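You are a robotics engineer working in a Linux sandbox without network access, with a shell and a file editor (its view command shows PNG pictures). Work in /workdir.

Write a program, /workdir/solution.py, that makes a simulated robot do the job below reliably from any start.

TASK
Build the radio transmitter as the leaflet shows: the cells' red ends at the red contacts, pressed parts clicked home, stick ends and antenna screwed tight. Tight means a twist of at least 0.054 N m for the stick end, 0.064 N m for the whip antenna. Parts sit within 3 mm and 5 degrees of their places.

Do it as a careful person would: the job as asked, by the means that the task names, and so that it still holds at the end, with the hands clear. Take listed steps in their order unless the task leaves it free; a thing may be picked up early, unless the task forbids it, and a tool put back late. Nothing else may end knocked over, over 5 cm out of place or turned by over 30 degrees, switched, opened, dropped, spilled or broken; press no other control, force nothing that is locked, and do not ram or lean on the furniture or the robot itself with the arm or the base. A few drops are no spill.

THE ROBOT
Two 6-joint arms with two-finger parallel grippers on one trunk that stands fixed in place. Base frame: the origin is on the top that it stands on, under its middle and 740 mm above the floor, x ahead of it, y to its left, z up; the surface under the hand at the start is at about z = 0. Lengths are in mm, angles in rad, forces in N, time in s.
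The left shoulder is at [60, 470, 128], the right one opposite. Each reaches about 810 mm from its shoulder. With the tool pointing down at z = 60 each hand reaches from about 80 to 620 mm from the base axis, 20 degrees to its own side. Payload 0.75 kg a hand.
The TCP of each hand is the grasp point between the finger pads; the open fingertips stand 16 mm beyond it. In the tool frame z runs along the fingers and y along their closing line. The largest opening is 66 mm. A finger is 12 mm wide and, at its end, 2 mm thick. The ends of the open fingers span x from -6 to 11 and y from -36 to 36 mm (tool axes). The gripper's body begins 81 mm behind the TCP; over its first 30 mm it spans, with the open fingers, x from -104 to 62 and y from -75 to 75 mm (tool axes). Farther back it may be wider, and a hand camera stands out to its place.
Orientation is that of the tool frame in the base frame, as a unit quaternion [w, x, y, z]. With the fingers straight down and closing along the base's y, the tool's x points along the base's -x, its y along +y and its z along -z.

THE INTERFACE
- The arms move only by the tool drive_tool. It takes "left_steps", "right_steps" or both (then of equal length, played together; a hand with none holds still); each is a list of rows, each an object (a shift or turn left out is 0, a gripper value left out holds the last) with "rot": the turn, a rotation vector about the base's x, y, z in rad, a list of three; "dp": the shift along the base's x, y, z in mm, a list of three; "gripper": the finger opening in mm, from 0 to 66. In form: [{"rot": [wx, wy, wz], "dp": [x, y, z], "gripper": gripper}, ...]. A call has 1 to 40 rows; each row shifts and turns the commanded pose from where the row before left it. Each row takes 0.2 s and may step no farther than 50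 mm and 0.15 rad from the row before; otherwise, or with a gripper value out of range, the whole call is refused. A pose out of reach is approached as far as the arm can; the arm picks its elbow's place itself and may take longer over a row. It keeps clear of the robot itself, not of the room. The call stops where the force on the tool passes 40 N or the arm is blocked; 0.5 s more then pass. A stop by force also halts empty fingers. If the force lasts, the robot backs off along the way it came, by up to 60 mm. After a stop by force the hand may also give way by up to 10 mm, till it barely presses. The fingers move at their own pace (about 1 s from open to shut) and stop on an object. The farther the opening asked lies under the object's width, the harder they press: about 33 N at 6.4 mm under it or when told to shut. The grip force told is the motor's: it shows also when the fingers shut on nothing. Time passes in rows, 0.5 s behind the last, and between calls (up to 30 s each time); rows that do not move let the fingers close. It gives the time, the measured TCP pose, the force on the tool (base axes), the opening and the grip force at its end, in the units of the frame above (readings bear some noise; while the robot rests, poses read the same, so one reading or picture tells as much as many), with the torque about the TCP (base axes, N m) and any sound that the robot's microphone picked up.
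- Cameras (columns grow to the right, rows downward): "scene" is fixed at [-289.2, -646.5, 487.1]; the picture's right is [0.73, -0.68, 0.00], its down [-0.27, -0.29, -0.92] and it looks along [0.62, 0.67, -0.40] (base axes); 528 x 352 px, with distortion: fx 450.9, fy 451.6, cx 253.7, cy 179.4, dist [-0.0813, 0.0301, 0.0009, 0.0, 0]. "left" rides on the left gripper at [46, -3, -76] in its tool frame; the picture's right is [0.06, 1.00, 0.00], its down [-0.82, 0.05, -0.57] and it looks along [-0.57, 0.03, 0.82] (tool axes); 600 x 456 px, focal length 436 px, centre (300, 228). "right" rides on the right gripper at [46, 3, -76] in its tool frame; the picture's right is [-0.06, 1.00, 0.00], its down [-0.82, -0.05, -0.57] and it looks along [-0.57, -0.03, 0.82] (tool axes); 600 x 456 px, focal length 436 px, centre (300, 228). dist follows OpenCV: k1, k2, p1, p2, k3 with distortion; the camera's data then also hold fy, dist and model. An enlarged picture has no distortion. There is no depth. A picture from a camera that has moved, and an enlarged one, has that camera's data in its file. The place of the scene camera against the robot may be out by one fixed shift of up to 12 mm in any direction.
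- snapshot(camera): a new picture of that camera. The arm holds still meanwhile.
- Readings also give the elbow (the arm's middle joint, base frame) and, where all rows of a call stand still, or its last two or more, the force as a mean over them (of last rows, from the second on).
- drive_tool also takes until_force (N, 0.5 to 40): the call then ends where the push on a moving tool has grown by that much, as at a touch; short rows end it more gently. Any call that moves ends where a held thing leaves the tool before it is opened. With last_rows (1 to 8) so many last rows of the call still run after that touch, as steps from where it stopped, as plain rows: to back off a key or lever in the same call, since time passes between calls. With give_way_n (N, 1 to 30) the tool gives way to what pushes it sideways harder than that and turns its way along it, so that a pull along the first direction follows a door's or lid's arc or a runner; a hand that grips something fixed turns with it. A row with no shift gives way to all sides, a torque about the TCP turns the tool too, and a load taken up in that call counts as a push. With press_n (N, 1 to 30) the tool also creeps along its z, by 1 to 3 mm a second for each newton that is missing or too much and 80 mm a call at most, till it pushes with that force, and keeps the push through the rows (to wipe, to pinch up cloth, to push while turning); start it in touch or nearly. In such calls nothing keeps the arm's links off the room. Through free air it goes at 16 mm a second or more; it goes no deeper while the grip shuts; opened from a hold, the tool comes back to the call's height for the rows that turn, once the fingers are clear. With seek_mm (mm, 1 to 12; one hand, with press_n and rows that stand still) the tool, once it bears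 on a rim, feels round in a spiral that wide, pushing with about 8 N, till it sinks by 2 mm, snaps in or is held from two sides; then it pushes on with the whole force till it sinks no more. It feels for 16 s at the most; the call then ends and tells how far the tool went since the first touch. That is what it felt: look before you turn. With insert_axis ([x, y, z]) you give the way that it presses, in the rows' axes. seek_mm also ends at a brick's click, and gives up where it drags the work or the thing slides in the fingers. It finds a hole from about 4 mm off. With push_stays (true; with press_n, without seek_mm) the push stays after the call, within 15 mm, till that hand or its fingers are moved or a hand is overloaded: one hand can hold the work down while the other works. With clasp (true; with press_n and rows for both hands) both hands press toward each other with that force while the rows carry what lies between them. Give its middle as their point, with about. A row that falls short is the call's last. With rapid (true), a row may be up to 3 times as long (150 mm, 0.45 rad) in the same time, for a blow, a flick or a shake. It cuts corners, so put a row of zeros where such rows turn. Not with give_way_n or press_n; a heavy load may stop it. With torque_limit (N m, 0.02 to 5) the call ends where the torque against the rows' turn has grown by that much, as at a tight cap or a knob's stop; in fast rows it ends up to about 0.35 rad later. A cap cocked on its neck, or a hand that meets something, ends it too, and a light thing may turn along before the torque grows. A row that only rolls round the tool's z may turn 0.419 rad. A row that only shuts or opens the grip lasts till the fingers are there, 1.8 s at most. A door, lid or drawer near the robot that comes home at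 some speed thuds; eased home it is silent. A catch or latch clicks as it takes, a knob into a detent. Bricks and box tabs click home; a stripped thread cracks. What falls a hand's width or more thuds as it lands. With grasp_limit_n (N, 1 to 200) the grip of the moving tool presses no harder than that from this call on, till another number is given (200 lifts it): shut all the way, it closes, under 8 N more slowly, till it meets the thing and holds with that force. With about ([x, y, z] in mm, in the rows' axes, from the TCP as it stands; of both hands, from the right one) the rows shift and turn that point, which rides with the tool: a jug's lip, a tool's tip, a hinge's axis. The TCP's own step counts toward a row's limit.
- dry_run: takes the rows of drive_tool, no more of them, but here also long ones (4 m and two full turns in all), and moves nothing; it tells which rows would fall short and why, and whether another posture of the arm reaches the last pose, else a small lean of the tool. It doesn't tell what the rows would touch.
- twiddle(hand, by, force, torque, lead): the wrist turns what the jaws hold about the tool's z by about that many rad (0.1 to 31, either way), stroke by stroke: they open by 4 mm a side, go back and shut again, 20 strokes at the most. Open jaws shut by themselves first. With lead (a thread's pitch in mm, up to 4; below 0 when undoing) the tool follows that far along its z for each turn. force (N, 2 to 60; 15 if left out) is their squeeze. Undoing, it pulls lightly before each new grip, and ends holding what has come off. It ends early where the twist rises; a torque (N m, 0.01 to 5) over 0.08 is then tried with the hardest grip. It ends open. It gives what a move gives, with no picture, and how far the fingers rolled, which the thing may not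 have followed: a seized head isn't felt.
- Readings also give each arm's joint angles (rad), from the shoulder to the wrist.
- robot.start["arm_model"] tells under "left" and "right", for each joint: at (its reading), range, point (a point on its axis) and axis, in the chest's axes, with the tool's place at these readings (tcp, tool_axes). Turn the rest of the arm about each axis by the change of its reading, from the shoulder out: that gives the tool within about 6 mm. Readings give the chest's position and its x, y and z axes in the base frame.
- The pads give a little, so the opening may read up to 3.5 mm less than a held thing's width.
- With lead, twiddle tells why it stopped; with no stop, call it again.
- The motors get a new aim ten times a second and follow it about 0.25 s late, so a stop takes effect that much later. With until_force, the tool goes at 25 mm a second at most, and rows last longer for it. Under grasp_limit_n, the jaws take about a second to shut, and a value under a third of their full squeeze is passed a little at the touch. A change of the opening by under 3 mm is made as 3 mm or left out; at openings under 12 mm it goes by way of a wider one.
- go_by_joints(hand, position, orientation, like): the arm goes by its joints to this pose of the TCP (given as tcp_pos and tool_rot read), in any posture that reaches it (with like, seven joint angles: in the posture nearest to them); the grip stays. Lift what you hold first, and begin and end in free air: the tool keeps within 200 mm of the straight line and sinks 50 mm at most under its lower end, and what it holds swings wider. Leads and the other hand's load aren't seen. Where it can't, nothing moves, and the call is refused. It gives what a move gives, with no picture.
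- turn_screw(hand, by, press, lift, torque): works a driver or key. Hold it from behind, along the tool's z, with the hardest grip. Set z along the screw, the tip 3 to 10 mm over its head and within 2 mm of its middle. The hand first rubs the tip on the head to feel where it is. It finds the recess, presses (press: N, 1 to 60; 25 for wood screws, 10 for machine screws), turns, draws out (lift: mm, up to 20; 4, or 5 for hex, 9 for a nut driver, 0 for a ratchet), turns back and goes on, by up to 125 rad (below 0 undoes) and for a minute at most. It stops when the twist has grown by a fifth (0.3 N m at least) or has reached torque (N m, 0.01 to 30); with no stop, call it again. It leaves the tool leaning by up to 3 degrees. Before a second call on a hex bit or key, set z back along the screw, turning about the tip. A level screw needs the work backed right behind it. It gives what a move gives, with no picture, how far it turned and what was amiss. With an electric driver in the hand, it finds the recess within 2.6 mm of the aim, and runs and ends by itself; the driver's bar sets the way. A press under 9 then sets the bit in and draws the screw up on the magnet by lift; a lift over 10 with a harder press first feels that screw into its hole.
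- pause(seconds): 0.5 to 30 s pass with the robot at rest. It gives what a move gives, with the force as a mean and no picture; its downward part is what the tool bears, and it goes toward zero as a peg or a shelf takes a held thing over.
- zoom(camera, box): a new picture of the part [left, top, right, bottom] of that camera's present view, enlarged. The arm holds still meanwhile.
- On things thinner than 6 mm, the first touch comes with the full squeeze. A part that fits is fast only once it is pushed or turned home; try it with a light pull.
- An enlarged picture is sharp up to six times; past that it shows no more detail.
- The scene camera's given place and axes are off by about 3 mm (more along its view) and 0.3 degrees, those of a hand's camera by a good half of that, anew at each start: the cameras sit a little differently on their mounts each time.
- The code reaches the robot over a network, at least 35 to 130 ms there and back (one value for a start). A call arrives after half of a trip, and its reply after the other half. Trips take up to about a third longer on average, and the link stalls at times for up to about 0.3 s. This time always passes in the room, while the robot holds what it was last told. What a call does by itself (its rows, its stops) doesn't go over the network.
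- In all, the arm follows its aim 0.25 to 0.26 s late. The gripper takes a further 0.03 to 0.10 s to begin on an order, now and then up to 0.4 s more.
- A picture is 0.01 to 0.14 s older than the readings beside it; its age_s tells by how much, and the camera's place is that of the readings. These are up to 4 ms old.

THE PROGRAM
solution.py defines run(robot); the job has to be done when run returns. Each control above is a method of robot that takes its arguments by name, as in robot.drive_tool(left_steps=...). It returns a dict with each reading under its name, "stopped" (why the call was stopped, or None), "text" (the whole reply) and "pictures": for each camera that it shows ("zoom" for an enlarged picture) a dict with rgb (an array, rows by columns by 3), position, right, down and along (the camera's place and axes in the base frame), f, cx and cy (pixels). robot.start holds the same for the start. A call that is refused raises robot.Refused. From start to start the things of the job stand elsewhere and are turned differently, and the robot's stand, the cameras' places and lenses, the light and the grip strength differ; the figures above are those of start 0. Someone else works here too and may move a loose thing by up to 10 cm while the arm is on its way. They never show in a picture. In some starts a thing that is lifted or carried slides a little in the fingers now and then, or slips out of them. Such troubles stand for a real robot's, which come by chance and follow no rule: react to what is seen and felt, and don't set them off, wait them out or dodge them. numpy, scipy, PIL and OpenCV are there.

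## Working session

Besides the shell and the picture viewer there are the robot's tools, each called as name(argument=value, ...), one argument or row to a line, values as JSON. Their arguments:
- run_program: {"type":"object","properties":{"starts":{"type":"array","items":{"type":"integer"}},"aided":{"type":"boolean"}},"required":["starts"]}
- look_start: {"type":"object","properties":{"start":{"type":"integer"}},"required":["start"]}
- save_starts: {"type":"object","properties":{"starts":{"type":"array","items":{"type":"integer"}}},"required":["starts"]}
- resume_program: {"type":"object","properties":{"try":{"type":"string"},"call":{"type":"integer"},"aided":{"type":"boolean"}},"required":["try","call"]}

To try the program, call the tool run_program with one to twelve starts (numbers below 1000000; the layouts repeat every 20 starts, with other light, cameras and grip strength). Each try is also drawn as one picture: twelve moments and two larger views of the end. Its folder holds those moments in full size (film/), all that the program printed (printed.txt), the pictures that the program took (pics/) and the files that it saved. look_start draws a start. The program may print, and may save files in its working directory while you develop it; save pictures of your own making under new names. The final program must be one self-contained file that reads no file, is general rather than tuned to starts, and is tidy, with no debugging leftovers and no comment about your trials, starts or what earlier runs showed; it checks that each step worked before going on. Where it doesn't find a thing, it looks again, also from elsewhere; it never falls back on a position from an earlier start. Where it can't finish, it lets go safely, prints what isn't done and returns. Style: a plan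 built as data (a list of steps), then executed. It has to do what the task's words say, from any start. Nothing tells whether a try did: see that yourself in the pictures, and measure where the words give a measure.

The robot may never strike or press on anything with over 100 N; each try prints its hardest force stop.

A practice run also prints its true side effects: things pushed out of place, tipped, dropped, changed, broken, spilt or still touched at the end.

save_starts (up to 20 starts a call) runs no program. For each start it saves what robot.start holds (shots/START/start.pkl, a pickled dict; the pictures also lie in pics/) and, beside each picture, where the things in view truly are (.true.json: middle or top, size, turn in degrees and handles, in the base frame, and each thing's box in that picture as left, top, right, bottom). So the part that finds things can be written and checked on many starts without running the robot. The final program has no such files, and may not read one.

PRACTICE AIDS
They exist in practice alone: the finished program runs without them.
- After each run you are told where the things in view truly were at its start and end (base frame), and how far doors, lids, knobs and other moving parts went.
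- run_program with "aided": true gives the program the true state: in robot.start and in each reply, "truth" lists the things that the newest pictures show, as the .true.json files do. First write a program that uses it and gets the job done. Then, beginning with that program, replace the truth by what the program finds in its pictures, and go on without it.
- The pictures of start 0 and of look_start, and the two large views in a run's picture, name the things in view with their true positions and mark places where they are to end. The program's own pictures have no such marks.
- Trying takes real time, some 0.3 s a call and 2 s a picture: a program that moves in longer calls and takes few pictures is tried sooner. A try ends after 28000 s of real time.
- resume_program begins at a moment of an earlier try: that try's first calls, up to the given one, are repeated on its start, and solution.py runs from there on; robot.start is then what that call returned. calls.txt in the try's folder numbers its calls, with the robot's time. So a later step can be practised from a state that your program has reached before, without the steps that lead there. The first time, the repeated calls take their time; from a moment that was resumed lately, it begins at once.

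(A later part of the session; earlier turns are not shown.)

```bash
cd /workdir/dev; wc -l geom.py kin.py fit.py shapes.py arm.py find.py parts.py bench.py devtools.py work.py e5.py; cat b.sh L.sh; cat geom.py kin.py
```

```text
  173 geom.py
   52 kin.py
  186 fit.py
   69 shapes.py
  222 arm.py
  103 find.py
   70 parts.py
   96 bench.py
   35 devtools.py
  284 work.py
   33 e5.py
 1323 total
#!/bin/bash
cd /workdir/dev; ./mk.sh geom.py kin.py fit.py shapes.py arm.py find.py parts.py bench.py devtools.py work.py "$@"; cd ..; python3 -c "import solution"
#!/bin/bash
grep -v -E "${2:-study|   down|   pic|STATE|   ease}" /workdir/runs/$1*/log.txt | sed 's/array//g; s/  */ /g; s/\[ /[/g; s/ \]/]/g' | cut -c1-${3:-210}
import math
from itertools import pairwise, product

import cv2
import numpy as np
from scipy.optimize import least_squares
from scipy.spatial import ConvexHull
from scipy.spatial.transform import Rotation

import pickle, time, traceback  # dev
np.set_printoptions(precision=2, suppress=True, linewidth=200)  # dev
LOG, VIEWS, DEG = [], [], np.array([1, 1, 1, 57.3, 57.3, 57.3])  # dev
def note(*a):  # dev
    if not LOG: return  # dev
    print(*[round(x, 2) if isinstance(x, float) else x for x in a], file=LOG[0], flush=True)  # dev
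# ---------------------------------------------------------------- poses

X, Y, Z = np.eye(3)


def rot(vector):
    return Rotation.from_rotvec(np.asarray(vector, float)).as_matrix()


def rotvec(matrix):
    return Rotation.from_matrix(matrix).as_rotvec()


def pose(position=(0, 0, 0), turn=None):
    out = np.eye(4)
    out[:3, 3] = position
    if turn is not None:
        out[:3, :3] = turn
    return out


def flat(x, y, z=0.0, yaw=0.0):
    return pose((x, y, z), rot(Z * yaw))


def raised(t, height):
    return pose(Z * height) @ t


def inv(t):
    return pose(-t[:3, :3].T @ t[:3, 3], t[:3, :3].T)


def apply(t, points):
    return np.asarray(points, float) @ t[:3, :3].T + t[:3, 3]


def nudge(t, step):
    """The pose t shifted by step[:3] and turned by step[3:] about its own origin."""
    return pose(t[:3, 3] + step[:3], rot(step[3:]) @ t[:3, :3])


def offset(a, b):
    """The step that nudges a to b."""
    return np.r_[b[:3, 3] - a[:3, 3], rotvec(b[:3, :3] @ a[:3, :3].T)]


def norm(v):
    return float(np.linalg.norm(v))


def unit(v):
    return np.asarray(v, float) / max(norm(v), 1e-9)


def wrap(angle, period=2 * math.pi):
    return (angle + period / 2) % period - period / 2


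def heading(v):
    return math.atan2(v[1], v[0])


def swing(a, b):
    """The smallest rotation that takes direction a to direction b."""
    axis = np.cross(unit(a), unit(b))
    return rot(unit(axis) * math.atan2(norm(axis), float(unit(a) @ unit(b))))


# ---------------------------------------------------------------- shapes


class Solid:
    """A convex piece of one paint, less its holes. Its outline is what pictures are matched against."""

    def __init__(self, points, paint, holes=()):
        self.points, self.paint, self.holes = np.asarray(points, float), paint, list(holes)
        hull = ConvexHull(self.points)
        normals = hull.equations[:, :3]
        self.planes = np.unique(hull.equations.round(5), axis=0)
        face, corner = np.nonzero(hull.neighbors > np.arange(len(normals))[:, None])
        other = hull.neighbors[face, corner]
        bent = np.einsum("ij,ij->i", normals[face], normals[other]) < 0.99995
        face, corner, other = face[bent], corner[bent], other[bent]
        self.a = self.points[hull.simplices[face, (corner + 1) % 3]]
        self.b = self.points[hull.simplices[face, (corner + 2) % 3]]
        self.sides = normals[face], normals[other]
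        self.centre = (self.points.min(0) + self.points.max(0)) / 2
        self.radius = np.linalg.norm(self.points - self.centre, axis=1).max()

    def moved(self, t):
        return Solid(apply(t, self.points), self.paint, [hole.moved(t) for hole in self.holes])

    def span(self, eye, rays):
        """How far each unit ray from the eye runs till it enters the piece, and till it leaves it."""
        enter, leave = np.full((2, len(rays)), np.inf)
        to = self.centre - eye
        near = np.nonzero(to @ to - (rays @ to) ** 2 < self.radius ** 2)[0]
        if len(near):
            slope = rays[near] @ self.planes[:, :3].T
            t = -(self.planes[:, :3] @ eye + self.planes[:, 3]) / np.where(slope == 0, 1e-12, slope)
            first, last = np.where(slope < 0, t, -np.inf).max(1), np.where(slope < 0, np.inf, t).min(1)
            for hole in self.holes:
                start, end = hole.span(eye, rays[near])
                first = np.where(start < first + 0.01, np.maximum(first, end), first)
            enter[near], leave[near] = np.where((first < last - 0.01) & (first > 0), first, np.inf), last
        return enter, leave

    def edges(self, eye):
        """The edges that may bound the piece as seen from the eye, a point beside each, and which side that is on."""
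        facing = [np.einsum("ij,ij->i", side, eye - self.a) > 0 for side in self.sides]
        yield self.a[facing[0] != facing[1]], self.b[facing[0] != facing[1]], self.centre, 1
        for hole in self.holes:
            mouth = np.einsum("ij,ij->i", *hole.sides) < 0.5
            yield hole.a[mouth], hole.b[mouth], hole.centre, -1

    def distance(self, points):
        """Roughly how far points lie outside the piece."""
        return (points @ self.planes[:, :3].T + self.planes[:, 3]).max(-1)


def slab(x, y, z, paint, corner=0.0, holes=()):
    """A box over the ranges x, y and z, its upright edges rounded by corner."""
    ring = [(cx + corner * math.cos(a), cy + corner * math.sin(a))
            for k, (cx, cy) in enumerate([(x[1] - corner, y[1] - corner), (x[0] + corner, y[1] - corner),
                                          (x[0] + corner, y[0] + corner), (x[1] - corner, y[0] + corner)])
            for a in (k + np.linspace(0, 1, 5 if corner else 1)) * math.pi / 2]
    return Solid([(px, py, pz) for px, py in ring for pz in z], paint, holes)


def lathe(profile, paint, at=(0, 0), sides=32, holes=()):
    """An upright round piece; the profile lists (radius, height)."""
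    angles = np.arange(sides) * 2 * math.pi / sides
    return Solid([(at[0] + r * math.cos(a), at[1] + r * math.sin(a), z) for r, z in profile for a in angles],
                 paint, holes)


def bar(profile, span, paint, place=None):
    """A profile of (x, z) drawn out along y, then placed."""
    points = [(x, y, z) for x, z in profile for y in span]
    return Solid(points if place is None else apply(place, points), paint)


def fence(centre, inner, wall, z, lead, paint):
    """Four walls round a pocket of half sizes inner, their top inner edges bevelled by lead."""
    walls = []
    for k in range(4):
        near, half = inner[k % 2], inner[1 - k % 2] + wall
        profile = [(near, z[0]), (near + wall, z[0]), (near + wall, z[1]), (near + lead[0], z[1]),
                   (near, z[1] - lead[1])]
        walls.append(bar(profile, (-half, half), paint, flat(*centre, 0, k * math.pi / 2)))
    return walls


def cloud(solids):
    """Points along the edges of a shape, about 1.5 mm apart."""
    points = np.vstack([np.linspace(a, b, int(norm(b - a) / 1.5) + 2) for s in solids for a, b in zip(s.a, s.b)])
    return points[np.unique((points / 1.2).round(), axis=0, return_index=True)[1]]
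from geom import *

# ---------------------------------------------------------------- the arms' geometry

SHOULDER = {"left": np.array([60.0, 470.0, 128.0]), "right": np.array([60.0, -470.0, 128.0])}
UPPER_ARM, FOREARM, HAND = np.array([60.0, 0.0, 300.0]), 300.0, 199.7
LIMITS = np.array([[-1.335, -1.7, 0.42, -3.0, 0.12, -3.05], [1.335, 1.17, 3.05, 3.0, 2.15, 3.05]])
TOOL = rot(Y * math.pi / 2)


def chain(side, q):
    """The tool's pose, and each joint's axis and a point on it."""
    turn, point = np.eye(3), SHOULDER[side]
    axes, points = [], []
    for axis, angle, link in zip((Z, Y, Y, X, Y, X), q - (0, 0, math.pi / 2, 0, 0, 0),
                                 (0 * X, UPPER_ARM, FOREARM * X, 0 * X, 0 * X, HAND * X)):
        axes.append(turn @ axis)
        points.append(point)
        i, j = (1, 2) if axis is X else (2, 0) if axis is Y else (0, 1)
        step = np.eye(3)
        step[i, i] = step[j, j] = math.cos(angle)
        step[j, i], step[i, j] = math.sin(angle), -math.sin(angle)
        turn = turn @ step
        point = point + turn @ link
    return pose(point, turn @ TOOL), np.array(axes), np.array(points)


def forward(side, q):
    return chain(side, q)[0]


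def jacobian(side, q):
    tool, axes, points = chain(side, q)
    return np.c_[np.cross(axes, tool[:3, 3] - points), axes].T


def backward(side, tool):
    """Joint angles for a tool pose; beyond the reach the arm comes out straight."""
    wrist = tool[:3, 3] - HAND * tool[:3, 2] - SHOULDER[side]
    waist, span, upper = heading(wrist), norm(wrist), norm(UPPER_ARM)
    crank = math.atan2(UPPER_ARM[0], UPPER_ARM[2])
    bend = math.acos(np.clip((span ** 2 - upper ** 2 - FOREARM ** 2) / (2 * upper * FOREARM), -1, 1))
    lift = math.atan2(norm(wrist[:2]), wrist[2]) - crank \
        - math.atan2(FOREARM * math.sin(bend), upper + FOREARM * math.cos(bend))
    m = (rot(Z * waist) @ rot(Y * (lift + bend + crank - math.pi / 2))).T @ tool[:3, :3] @ TOOL.T
    return np.array([waist, lift, bend + crank, math.atan2(m[1, 0], -m[2, 0]),
                     math.acos(np.clip(m[0, 0], -1, 1)), math.atan2(m[0, 1], m[0, 2])])


def grip_turn(azimuth, lean=0.0):
    """A tool pointing down, its camera toward azimuth; lean swings the fingertips to the camera's side."""
    return rot(Z * (azimuth - math.pi)) @ rot(Y * lean) @ np.diag([-1.0, 1.0, -1.0])
```

```bash
cd /workdir/dev; cat arm.py; cat work.py
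```

```text
from kin import *
from fit import *
from shapes import *

# ---------------------------------------------------------------- moving and looking

SAG = np.array([0, -15, -8, 0, 0, 0]) * 1e-3  # a resting joint's command minus its angle
PLAY = np.array([2, 9, 5, 2, 2.5, 2.5]) * 1e-3  # how far friction lets the command run ahead of that
HAND_CORNERS = np.array([(x, y, z) for x in (-104, 62) for y in (-75, 75) for z in (-81, -130)]
                        + [(x, y, 16) for x in (-3, 9) for y in (-36, 36)], float)


class Trouble(Exception):
    """A step did not go as it should."""


def turn_of(quaternion):
    return Rotation.from_quat(np.roll(quaternion, -1)).as_matrix()


def camera_of(data):
    axes = np.array([data["right"], data["down"], data["along"]]).T
    return pose(data["position"], Rotation.from_matrix(axes).as_matrix())


def overreach(tool):
    """How far the hand stands out beyond the far edge of the work, where the leaflet leans."""
    corners = apply(tool, HAND_CORNERS)
    return max(0.0, float((corners[:, 0] - 0.45 * corners[:, 2]).max()) - 395)


class Arm:
    """One arm with its camera. Poses are true ones: the readings put right by the calibration."""

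    def __init__(self, robot, side):
        self.robot, self.side = robot, side
        self.bias, self.way = np.zeros(6), np.zeros(6)
        self.held, self.heard = None, []
        self.take(robot.start)
        self.read_mount = inv(forward(side, self.read)) @ camera_of(robot.start["pictures"][side])
        self.mount, self.lens = self.read_mount, Picture(robot.start["pictures"][side])

    def take(self, reply):
        side = self.side
        sign = 1 if side == "right" else -1
        q = np.array(reply[side + "_joint angles"])[[0, 1, 3, 4, 5, 6]] * (sign, 1, 1, sign, 1, sign)
        miss = np.r_[reply[side + "_tcp_pos"] - forward(side, q)[:3, 3], np.zeros(6)]
        self.read = q + np.linalg.lstsq(np.vstack([jacobian(side, q)[:3], 200 * np.eye(6)]), miss, rcond=None)[0]
        self.width, self.force = reply[side + "_width"], np.array(reply[side + "_contact_force"])
        self.reply = reply
        self.heard += [line[7:] for line in reply["text"].splitlines() if line.startswith("heard: ")]
        [note("   SAID", side, l[:150]) for l in reply["text"].splitlines() if not l.startswith(("left_", "right_", "chest", "time", "stops so", "left joints", "right joints", "pict"))] if reply is not self.robot.start else 0  # dev
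        return reply

    @property
    def tool(self):
        return forward(self.side, self.read + self.bias)

    @property
    def eye(self):
        return self.tool @ self.mount

    def margin(self, tool):
        """How far the joints are from their limits at a pose, in rad."""
        q = backward(self.side, tool) - self.bias
        return float(min((q - LIMITS[0]).min(), (LIMITS[1] - q).min()))

    def drive(self, rows, **options):
        return self.take(self.robot.drive_tool(**{self.side + "_steps": rows}, **options))

    def move(self, goal, pace=45.0, opening=None, **options):
        """One straight move, with each joint's sag and friction allowed for."""
        want = backward(self.side, goal) - self.bias

        def along(start, end, shares):
            a, b = forward(self.side, start)[:3, 3], forward(self.side, end)[:3, 3]
            return [pose(a + t * (b - a), forward(self.side, start + t * (end - start))[:3, :3]) for t in shares]

        arrival = want - backward(self.side, along(self.read, want, [0.8])[0])
        way = np.where(np.abs(want - self.read) > 6e-4, np.sign(arrival), self.way)
        start, end = self.read + SAG + PLAY * self.way, want + SAG + PLAY * way
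        steps = np.array([offset(a, b) for a, b in pairwise(along(start, end, np.linspace(0, 1, 9)))])
        count = int(8 * max(np.linalg.norm(steps[:, :3], axis=1).max() / pace,
                            np.linalg.norm(steps[:, 3:], axis=1).max() / 0.135)) + 1
        rows = [{"dp": list(step[:3]), "rot": list(step[3:])}
                for step in (offset(a, b) for a, b in pairwise(along(start, end, np.linspace(0, 1, count + 1))))]
        if opening is not None:
            rows[0]["gripper"] = float(opening)
        self.way = way
        rows.append({})
        for first in range(0, len(rows), 40):
            reply = self.drive(rows[first:first + 40], **options)
            if reply["stopped"]:
                break
        return reply

    def shift(self, step, turn=(0, 0, 0), pace=20.0, **options):
        """A plain shift of the command, for short ways."""
        before, rows = self.read, int(max(norm(step) / pace, norm(turn) / 0.1)) + 1
        reply = self.drive([{"dp": list(np.divide(step, rows)), "rot": list(np.divide(turn, rows))}] * rows + [{}], **options)
        self.way = np.where(np.abs(self.read - before) > 2e-3, np.sign(self.read - before), self.way)
        return reply

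    def lowest(self, tool):
        """How far the hand, with what it holds, reaches below the TCP."""
        points = [HAND_CORNERS] + ([apply(self.held.in_hand, self.held.corners)] if self.held else [])
        return float(-(np.vstack(points) @ tool[2, :3]).min())

    def travel(self, goal, floor=85.0, opening=None):
        """Goes to the goal: up, across with the hand above the floor height, and down."""
        here = self.tool
        if norm(offset(here, goal)[:2]) > 12 or norm(offset(here, goal)[3:]) > 0.15:
            ends = [pose(Z * max(0.0, floor + self.lowest(t) - t[2, 3])) @ t for t in (here, goal)]
            if ends[0][2, 3] > here[2, 3] + 5:
                self.move(ends[0], pace=25)
            if ends[1][2, 3] > goal[2, 3] + 5:
                self.move(ends[1], opening=opening)
        reply = self.move(goal, pace=30 if self.held else 45, opening=opening)
        note("travel short", self.side, reply["stopped"], offset(self.tool, goal)) if reply["stopped"] or "reach" in reply["text"] else None  # dev
        if reply["stopped"] or norm(offset(self.tool, goal)[:3]) > 25:
            raise Trouble("the %s hand was held up on its way" % self.side)

    def descend(self, goal, heights, turn=True):
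        """Comes down onto the goal by way of these heights, put right at each. False if something is in the way."""
        rest = self.force
        for k, height in enumerate(heights):
            miss = offset(self.tool, pose(Z * height) @ goal)
            self.shift(miss[:3], miss[3:] * (turn and k == 0 and norm(miss[3:]) > 0.008))
            note("   down", height, offset(pose(Z * height) @ goal, self.tool) * DEG, self.force)  # dev
            if self.reply["stopped"] or (self.force[2] - rest[2] > 9 and self.tool[2, 3] - goal[2, 3] > height + 2):
                return False
        return True

    def comfort(self, tool):
        """How well a pose suits the arm: joints off their limits, the hand away from the leaflet, a short way."""
        margin = self.margin(tool)
        roll = abs(backward(self.side, tool)[5] - self.read[5])
        return min(margin, 0.2) - (margin < 0) - 0.005 * overreach(tool) - 0.008 * roll

    def gaze(self, point, distance, azimuths=np.arange(12) * math.pi / 6, leans=(0.6, 0.45), spare=(0,)):
        """The most comfortable pose in which the camera looks at the point; lean 0.6 looks straight down.

        spare lists by how much the distance may grow where the arm has no room otherwise.
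        """
        options = []
        for azimuth, lean, more in product(azimuths, leans, spare):
            turn = grip_turn(azimuth, lean)
            tool = pose(point - turn @ (self.mount[:3, 2] * (distance + more) + self.mount[:3, 3]), turn)
            options.append((self.comfort(tool) - 0.001 * more - 0.2 * abs(lean - leans[0]) - (overreach(tool) > 5), tool))
        score, tool = max(options, key=lambda o: o[0])
        return tool if score > -0.5 else None

    def press(self, force, **options):
        return self.drive([{}] * 4, press_n=float(force), insert_axis=[0, 0, -1], **options)

    def ease_off(self):
        """Takes the push off what the hand bears on."""
        for _ in range(8):
            if self.force[2] < 7:
                break
            self.shift(np.r_[self.force[:2] / 12, (self.force[2] - 2) / 6])
            note("   ease", self.tool[:3, 3], self.force)  # dev

    def grip(self, opening, **options):
        self.drive([{"gripper": float(opening)}, {}], **options)

    def picture(self, points=None):
        """A picture from the hand's camera, enlarged round the points if they are given."""
        if points is None:
            data = self.robot.snapshot(camera=self.side)["pictures"][self.side]
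        else:
            size = self.lens.size
            pixels = np.clip(self.lens.project(apply(inv(self.eye), points)), 0, size)
            half = size / 2 * np.clip((np.ptp(pixels, axis=0) / size).max(), 0.25, 1.0)
            middle = np.clip((pixels.min(0) + pixels.max(0)) / 2, half, size - half)
            box = [int(round(v)) for v in (*(middle - half), *(middle + half))]
            data = self.robot.zoom(camera=self.side, box=box)["pictures"]["zoom"]
        self.read = backward(self.side, camera_of(data) @ inv(self.read_mount))
        self.last = data  # dev
        return Picture(data)

    def blinds(self):
        """The fingers, and what they hold, in the camera's frame."""
        tool = inv(self.mount)
        out = [([finger], tool @ flat(0, sign * (self.width / 2 - 1.5), 1.5)) for finger, sign in zip(FINGERS, (1, -1))]
        return out + ([(self.held.solids, tool @ self.held.in_hand)] if self.held else [])


def calibrate(arms, sightings):
    """Finds the joints' bias and the cameras' mounts from sightings of the case, which lies flat on the table.

    A sighting is (arm, joint readings, fit, number of the place where the case stood). Gives those places.
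    """
    numbers = sorted({s[3] for s in sightings})
    doubt = np.r_[np.tile(np.r_[np.radians([1, 1, 1.2, 3, 3, 3]), [1.5] * 3, [0.005] * 3], 2), 1.0,
                  np.tile([1e3, 1e3, 10], len(numbers))]
    values = np.zeros(len(doubt))
    for arm, read, found, number in sightings:
        case = forward(arm.side, read + arm.bias) @ arm.mount @ found.at
        k = 25 + 3 * numbers.index(number)
        values[k:k + 3] = *case[:2, 3], heading(case[:3, 0])
    for _ in range(6):
        weights, pull = np.diag(doubt ** -2.0), -values * doubt ** -2.0 * (np.arange(len(doubt)) < 25)
        for arm, read, found, number in sightings:
            i, k = 12 * arms.index(arm), 25 + 3 * numbers.index(number)
            tool, axes, points = chain(arm.side, read + values[i:i + 6])
            eye = tool @ nudge(arm.read_mount, values[i + 6:i + 12])
            case, own = eye @ found.at, tool[:3, :3].T
            slope = np.zeros((6, len(doubt)))
            slope[:, i:i + 6] = np.c_[np.cross(axes, case[:3, 3] - points), axes].T
            slope[:3, i + 6:i + 9] = own.T
            slope[:, i + 9:i + 12] = np.c_[np.cross(own, case[:3, 3] - eye[:3, 3]), own].T
            slope[[2, 0, 1, 5], [24, k, k + 1, k + 2]] = -1
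            miss = offset(case, flat(*values[k:k + 2], values[24], values[k + 2]))
            trust = loosen(in_axes(found.weights, eye), 0.3, 0.12)
            trust /= 1 + max(0.0, miss @ trust @ miss / 20 - 1) * (_ > 2)
            weights += slope.T @ trust @ slope
            pull += slope.T @ trust @ miss
        values += np.linalg.solve(weights, pull)
    for i, arm in zip((0, 12), arms):
        arm.bias, arm.mount = values[i:i + 6], nudge(arm.read_mount, values[i + 6:i + 12])
    return {n: flat(*values[k:k + 2], values[24], values[k + 2]) for n, k in zip(numbers, range(25, len(doubt), 3))}
from bench import *

# ---------------------------------------------------------------- handling parts


def room(tool, width, points):
    """How far each finger can open beyond a width before it meets one of the points."""
    x, y, z = apply(inv(tool), points).T
    back = 16 - z
    if np.any((back > 88) & (x > -112) & (x < 70) & (np.abs(y) < 83)):
        return np.full(2, -10.0)
    near = (back > -1.5) & (np.abs(x - 3) < 7 + 0.25 * back)
    gap = np.abs(y) - width / 2 - 1.9 - 0.28 * np.maximum(back, 0)
    return np.array([gap[near & (side * y > width / 2 - 1)].min(initial=16.0) for side in (1, -1)])


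def within(points, centre, radius):
    return points[np.linalg.norm(points[:, :2] - centre[:2], axis=1) < radius]


class Worker(Bench):
    def __init__(self, robot):
        super().__init__(robot)
        self.gone, self.tall = [], {}

    def survey(self, arm):
        super().survey(arm)
        for kind in (RED, BLUE, ANTENNA):
            if kind.side == arm.side and all(kind is not k for k, _ in self.gone):
                for _, at, _ in spots(self.views, kind.solids, kind.rest, kind.period, 1):
                    self.tall[kind] = apply(raised(at, 3), kind.points[::4])

    def obstacles(self, but=None):
        """Points on the case and on the tall parts that wait in the tray."""
        return np.vstack([apply(self.case, self.points[self.points[:, 2] > 25][::3])]
                         + [points for kind, points in self.tall.items() if kind is not but])

    def clutter(self, view, part):
        """Points on whatever the picture shows close round a part, taken to be as high as a tray's rim."""
        centre = part.place[:3, 3]
        grid = ground_grid(centre, part.kind.radius + 22, 0.7, 15.0)
        creases, clear = view.colours(grid, view.picture.creases())
        own = np.zeros(grid.shape[:2], np.uint8)
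        for solid in part.solids:
            outline_ = (apply(part.place, solid.points)[:, :2] - grid[0, 0, :2]) / 0.7
            cv2.fillConvexPoly(own, cv2.convexHull(np.int32(outline_.round())), 1)
        points = grid[clear & (creases > 0.5) & (cv2.distanceTransform(1 - own, cv2.DIST_L2, 5) * 0.7 > 2.6)]
        return np.vstack([points + Z, points - 4 * Z])

    def inspect(self, arm, kinds, guess):
        """Takes a close look from above at a place where a part may be, lying in one of these ways."""
        centre = apply(guess, kinds[0].corners.mean(0))
        goal = arm.gaze(centre, 175 + kinds[0].radius * 0.6, spare=(0, 50, 100))
        if goal is None:
            return None
        arm.travel(goal, opening=66)
        view = View(arm, kinds[0].box(guess, 18))
        view.blinds.append((CASE_BOX, inv(view.eye) @ self.case))
        fits = []
        for kind in kinds:
            starts = [at for _, at, _ in spots([view], kind.solids, kind.rest, kind.period, 2)]
            for at, tilt in product(starts + [guess] * (kind is kinds[0]), (0.5, 5)):
                found = view.fit(kind.solids, at, 3, spread((6, 6, 3), (tilt, tilt, 10)))
                fits.append(((found.share - 0.012 * tilt) * min(found.count / 40, 1), kind, found))
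        score, kind, found = max(fits, key=lambda f: f[0])
        note("inspect", kind.name, guess[:3, 3], np.array([f[0] for f in fits]), found.count, found.place[:3, 3], rotvec(found.place[:3, :3]) * 57.3)  # dev
        save_overlay(view, kind.solids, found, "inspect")  # dev
        if score < 0.55:
            return None
        part = Part(kind, kind.level(found.place), found.hold)
        part.around = np.vstack([self.clutter(view, part), within(self.obstacles(kind), centre, 220)])
        return part

    def locate(self, kind):
        arm = self.left if kind.side == "left" else self.right
        for attempt in range(3):
            self.use(arm)
            if attempt:
                self.survey(arm)
            candidates = spots([v for v in self.views if v.arm is arm], kind.solids, kind.rest, kind.period, 5)
            for score, at, _ in candidates:
                if score > 0.8 * candidates[0][0] and all(norm(at[:2, 3] - spot) > 12 for k, spot in self.gone if k is kind):
                    part = self.inspect(arm, [kind], at)
                    if part:
                        return arm, part
        raise Trouble("the %s is not to be seen" % kind.name)

    def grasps(self, arm, part):
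        """The ways to take a part where it lies: (score, grasp, width), the best first."""
        options = []
        for grasp, width in part.kind.grasps():
            take = part.place @ grasp
            gap = min(room(take, width, part.around).min(), 70 - width)
            score = min(arm.comfort(take), arm.comfort(raised(take, 35))) + 0.02 * min(gap, 8) + 0.1 * min(gap - 3, 0) \
                - 0.2 * abs(grasp[2, 0]) - 0.004 * norm(apply(grasp, (3, 0, 16))[:2])
            options.append((score, grasp, width))
        return sorted(options, key=lambda o: -o[0])

    def choose(self, arm, part, seat):
        """The best grasp for taking a part straight to its seat: (score, grasp, width, the seat's turn that suits)."""
        kind, best = part.kind, (-np.inf,)
        points = within(self.points, seat[:3, 3], 130)
        probes = [(15, y, 40) for y in (-70, -50, -30, 30, 50, 70)]
        for ease, grasp, width in self.grasps(arm, part)[:40]:
            for turn in kind.turns():
                at = seat @ turn @ grasp
                put = self.case @ at
                gap = room(at, width, points).min()
                in_sight = (np.abs(apply(at, probes)[:, :2]) < (92, 70)).all(1).mean()
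                score = ease + min(arm.comfort(put), arm.comfort(raised(put, kind.entry + 30))) - 0.25 \
                    + 0.05 * in_sight + 0.015 * min(gap, 5) - (gap < 2)
                best = max(best, (score, grasp, width, seat @ turn), key=lambda b: b[0])
        note("choose", best[0], best[2], best[1][:3, 3], best[1][:3, 0], best[3][:3, 0], "pick alone", self.grasps(arm, part)[0][0])  # dev
        return best

    def pick(self, arm, part, grasp, width):
        kind = part.kind
        gaps = np.clip(room(part.place @ grasp, width, part.around) / 2 + 0.4, 1.2, min(7, (66 - width) / 2))
        opening, aside = width + gaps.sum(), pose(Y * (gaps[0] - gaps[1]) / 2)
        arm.travel(raised(part.place @ grasp @ aside, 32), opening=max(opening, min(66, width + 14)))
        view = View(arm, kind.box(part.place, 6))
        found = view.fit(part.solids, part.place, 2.5, loosen(part.hold, 0.7, 0.3))
        note("hover", gaps, found.share, found.count, offset(part.place, found.place) * DEG, found.place[:3, 3], rotvec(found.place[:3, :3]) * 57.3)  # dev
        save_overlay(view, part.solids, found, "hover")  # dev
        if found.share < 0.5:
            raise Trouble("the %s has moved" % kind.name)
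        part.place = kind.level(found.place)
        if arm.width > opening + 1.5:
            arm.grip(opening)
        if not arm.descend(part.place @ grasp @ aside, (22, 13, 7, 3, 0)):
            arm.shift(30 * Z)
            raise Trouble("the fingers met something beside the %s" % kind.name)
        part.in_hand = inv(arm.tool) @ part.place
        part.in_hand[1, 3] -= apply(part.in_hand, grasp[:3, 3])[1]
        arm.grip(0)
        note("gripped", arm.width, width, arm.force)  # dev
        if not -4.5 < arm.width - width < 1.5:
            arm.grip(opening)
            arm.shift(30 * Z)
            raise Trouble("the fingers missed the %s" % kind.name)
        arm.held, part.width = part, width
        self.gone.append((kind, part.place[:2, 3]))
        self.tall.pop(kind, None)
        arm.shift(22 * Z, pace=6)

    def set_down(self, arm, place, floor=85.0):
        """Carries the held part to a bare place, lowers it till it touches and lets go."""
        part = arm.held
        goal = place @ inv(part.in_hand)
        arm.travel(raised(goal, 22), floor)
        arm.descend(goal, (14, 9))
        arm.shift(-14 * Z, pace=1.5, until_force=4)
        note("set down", offset(goal, arm.tool) * DEG, arm.force, arm.reply["stopped"])  # dev
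        part.place = arm.tool @ part.in_hand
        arm.grip(min(66, part.width + 12))
        arm.held = None
        arm.shift(35 * Z, pace=10)

    def stage(self, arm, part, grasp, width, rest, suits):
        """Moves a part to a bare spot near by, to lie as `rest` in the direction that suits best."""
        kind, space = part.kind, self.open_space()
        from_case = np.linalg.norm(np.maximum(np.abs(apply(inv(self.case), TABLE)[..., :2]) - (94, 66), 0), axis=-1)
        distance = np.linalg.norm(TABLE[..., :2] - part.place[:2, 3], axis=-1)
        reach = np.linalg.norm(TABLE[..., :2] - SHOULDER[arm.side][:2], axis=-1)
        worth = np.minimum(np.minimum(space, from_case - 20), kind.radius + 28) - 0.04 * distance - 0.06 * np.abs(reach - 330)
        worth[TABLE[..., 0] > 400] = -np.inf
        points, best = self.obstacles(kind), (-np.inf,)
        for k in np.argsort(-worth[::6, ::6], axis=None)[:16]:
            for yaw in ROUND:
                place = flat(*TABLE[::6, ::6].reshape(-1, 3)[k, :2], 0, yaw) @ rest
                score = 0.01 * worth[::6, ::6].flat[k] + min(arm.comfort(place @ grasp), arm.comfort(raised(place @ grasp, 40))) \
                    + suits(place) - (room(place @ grasp, width, points).min() < 8)
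                best = max(best, (score, place), key=lambda b: b[0])
        note("stage", best[0], best[1][:3, 3])  # dev
        self.pick(arm, part, grasp, width)
        self.set_down(arm, best[1])
        return part.place

    def measure(self, arm):
        """Sees how the held part sits between the fingers."""
        part, arm.held = arm.held, None
        view = View(arm, part.kind.box(arm.tool @ part.in_hand, 3))
        arm.held = part
        found = view.fit(part.solids, arm.tool @ part.in_hand, 2.5, in_axes(spread((2, 1, 1.2), (2, 3, 2)), arm.tool), 5)
        note("in hand", found.share, found.count, offset(part.in_hand, inv(arm.tool) @ found.place) * DEG, (inv(arm.tool) @ found.place)[:3, 3], arm.width)  # dev
        save_overlay(view, part.solids, found, "hand")  # dev
        part.in_hand = inv(arm.tool) @ found.place

    def sight(self, arm, points=None):
        """Puts the case's place right by a picture from where the hand is."""
        view = View(arm, points)
        found = view.fit(self.solids, self.case, 2, spread((2, 2, 0.7), (0.25, 0.25, 0.7)), 5)
        note("sight", found.share, found.count, offset(self.case, found.place) * DEG)  # dev
        save_overlay(view, self.solids, found, "case")  # dev
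        self.case = found.place

    def aim(self, arm, seat):
        """The tool's pose that puts the held part on its seat."""
        part = arm.held
        place, now = self.case @ seat, arm.tool @ part.in_hand
        if not part.kind.period:
            place = pose(place[:3, 3], swing(now[:3, 2], place[:3, 2]) @ now[:3, :3])
        return place @ inv(part.in_hand)

    def present(self, arm, seat):
        """Carries the held part to its seat and lowers it till it just enters."""
        kind = arm.held.kind
        arm.travel(raised(self.case @ seat @ inv(arm.held.in_hand), kind.entry + 28))
        self.measure(arm)
        self.sight(arm)
        arm.descend(self.aim(arm, seat), kind.entry + np.array([22, 15, 9, 5]))
        self.sight(arm)
        goal = self.aim(arm, seat)
        for height in 3.5, 2.6, 1.8, 1.2, 0.7:
            if not arm.descend(goal, [kind.entry + height], False) or (height < 3 and norm(offset(arm.tool, goal)[:2]) < 0.5):
                break
        arm.descend(goal, kind.entry - np.array([0.5, 2.5]), False)
        return goal

    def hole_end(self, arm, part):
        """Turns a lying stick end's frame so that its x points to the end with the hole."""
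        grid = ground_grid((0, 0), 3.5, 0.25, 0.0)
        face = grid[np.linalg.norm(grid, axis=-1) < 3.5][None, :, ::-1] + (10, 0, 6)
        marks = []
        for turn in part.kind.turns():
            place = part.place @ turn
            goal = arm.gaze(place[:3, 3], 225, heading(place[:3, 0]) + np.array([0, -0.3, 0.3]), (0, 0.1), (0, 40))
            if goal is None:
                marks.append(0.045)
                continue
            arm.travel(goal)
            view = View(arm, part.kind.box(place, 8))
            found = view.fit(part.solids, place, 2, loosen(part.hold, (0.5, 0.5, 2), 0.3))
            part.place, part.hold = part.kind.level(found.place) @ inv(turn), found.hold
            marks.append(float(np.log(view.colours(apply(part.place @ turn, face))[0].mean(-1) + 12).std()))
            note("end", marks[-1], found.share, part.place[:3, 3])  # dev
            save_overlay(view, part.solids, found, "end")  # dev
        part.place = part.place @ part.kind.turns()[int(np.argmax(marks))]

    def stand_up(self, arm, part):
        """Sets a lying stick end on its open end. Gives where it stands."""
        self.hole_end(arm, part)
        turn = grip_turn(0, 0.58)
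        grasp = pose(np.array([0, 0, 4.2]) - turn @ (3, 0, 16), turn)
        gap, ease = room(part.place @ grasp, 12, part.around).min(), min(arm.comfort(raised(part.place @ grasp, h)) for h in (0, 35))
        note("lean grasp", gap, ease)  # dev
        if gap < 4 or ease < 0.03:
            _, plain, width = self.grasps(arm, part)[0]
            points = self.obstacles()
            return LYING_STICK, self.stage(arm, part, plain, width, np.eye(4), lambda place: arm.comfort(place @ grasp)
                                           - (room(place @ grasp, 12, points).min() < 8))
        upright = pose(10.9 * Z, rot(Y * 1.4)) @ pose(-6 * Z)
        place = self.stage(arm, part, grasp, 12, upright, lambda place: arm.comfort(pose(place[:3, 3] + 30 * Z, grip_turn(math.pi))))
        return STICK, flat(*apply(place, (10, 0, 6))[:2], 2)

    def ease(self, places, seats):
        """For places of the case (x, y, yaw), how far inside its arm's reach the worst of the seats lies, in mm."""
        margins = []
        for side, seat in seats:
            at = places[:, 0] + 1j * places[:, 1] + complex(*seat[:2, 3]) * np.exp(1j * places[:, 2]) - complex(*SHOULDER[side][:2])
            margins += [564 - np.abs(at), (LIMITS[1, 0] - np.abs(np.angle(at))) * np.abs(at), 410 - at.real - SHOULDER[side][0]]
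        return np.min(margins, axis=0)

    def move_case(self, seats):
        """Sets the case where the arms reach all of the seats well."""
        places = np.stack(np.meshgrid(np.arange(200, 330, 5.0), np.arange(-90, 70, 5.0), np.radians(np.arange(0, 360, 10))), -1).reshape(-1, 3)
        border = np.array([complex(x, y) for x in np.linspace(-94, 94, 25) for y in np.linspace(-66, 66, 19)])
        under = (places[:, :1] + 1j * places[:, 1:2] + border * np.exp(1j * places[:, 2:]) - complex(*TABLE[0, 0, :2])) / 3
        space = self.open_space()[under.imag.round().astype(int), np.maximum(under.real.round().astype(int), 0)].min(1)
        worth = np.minimum(self.ease(places, seats), 30) + 0.5 * np.minimum(space, 15) - 200 * (space < 4)
        x, y, yaw = places[worth.argmax()]
        goal = flat(x, y, self.case[2, 3], yaw)
        note("case goal", x, y, yaw * 57.3, worth.max(), space[worth.argmax()])  # dev
        part = Part(CASE, self.case, spread(1, 0.4))
        part.solids, part.around = self.solids, self.points[:0]
        options = [(min(arm.comfort(raised(at @ grasp, h)) for at in (self.case, goal) for h in (0, 40)) - 0.2 * abs(grasp[2, 0])
                    - 0.002 * abs(grasp[0, 3]), arm, grasp, width) for arm in self.arms for grasp, width in CASE.grasps()]
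        score, arm, grasp, width = max(options, key=lambda o: o[0])
        note("case grasp", score, arm.side, grasp[:3, 3], grasp[:3, 0])  # dev
        self.use(arm)
        self.pick(arm, part, grasp, width)
        self.set_down(arm, goal, 32)
        self.case, self.stand = part.place, self.stand + 1
        return arm
```

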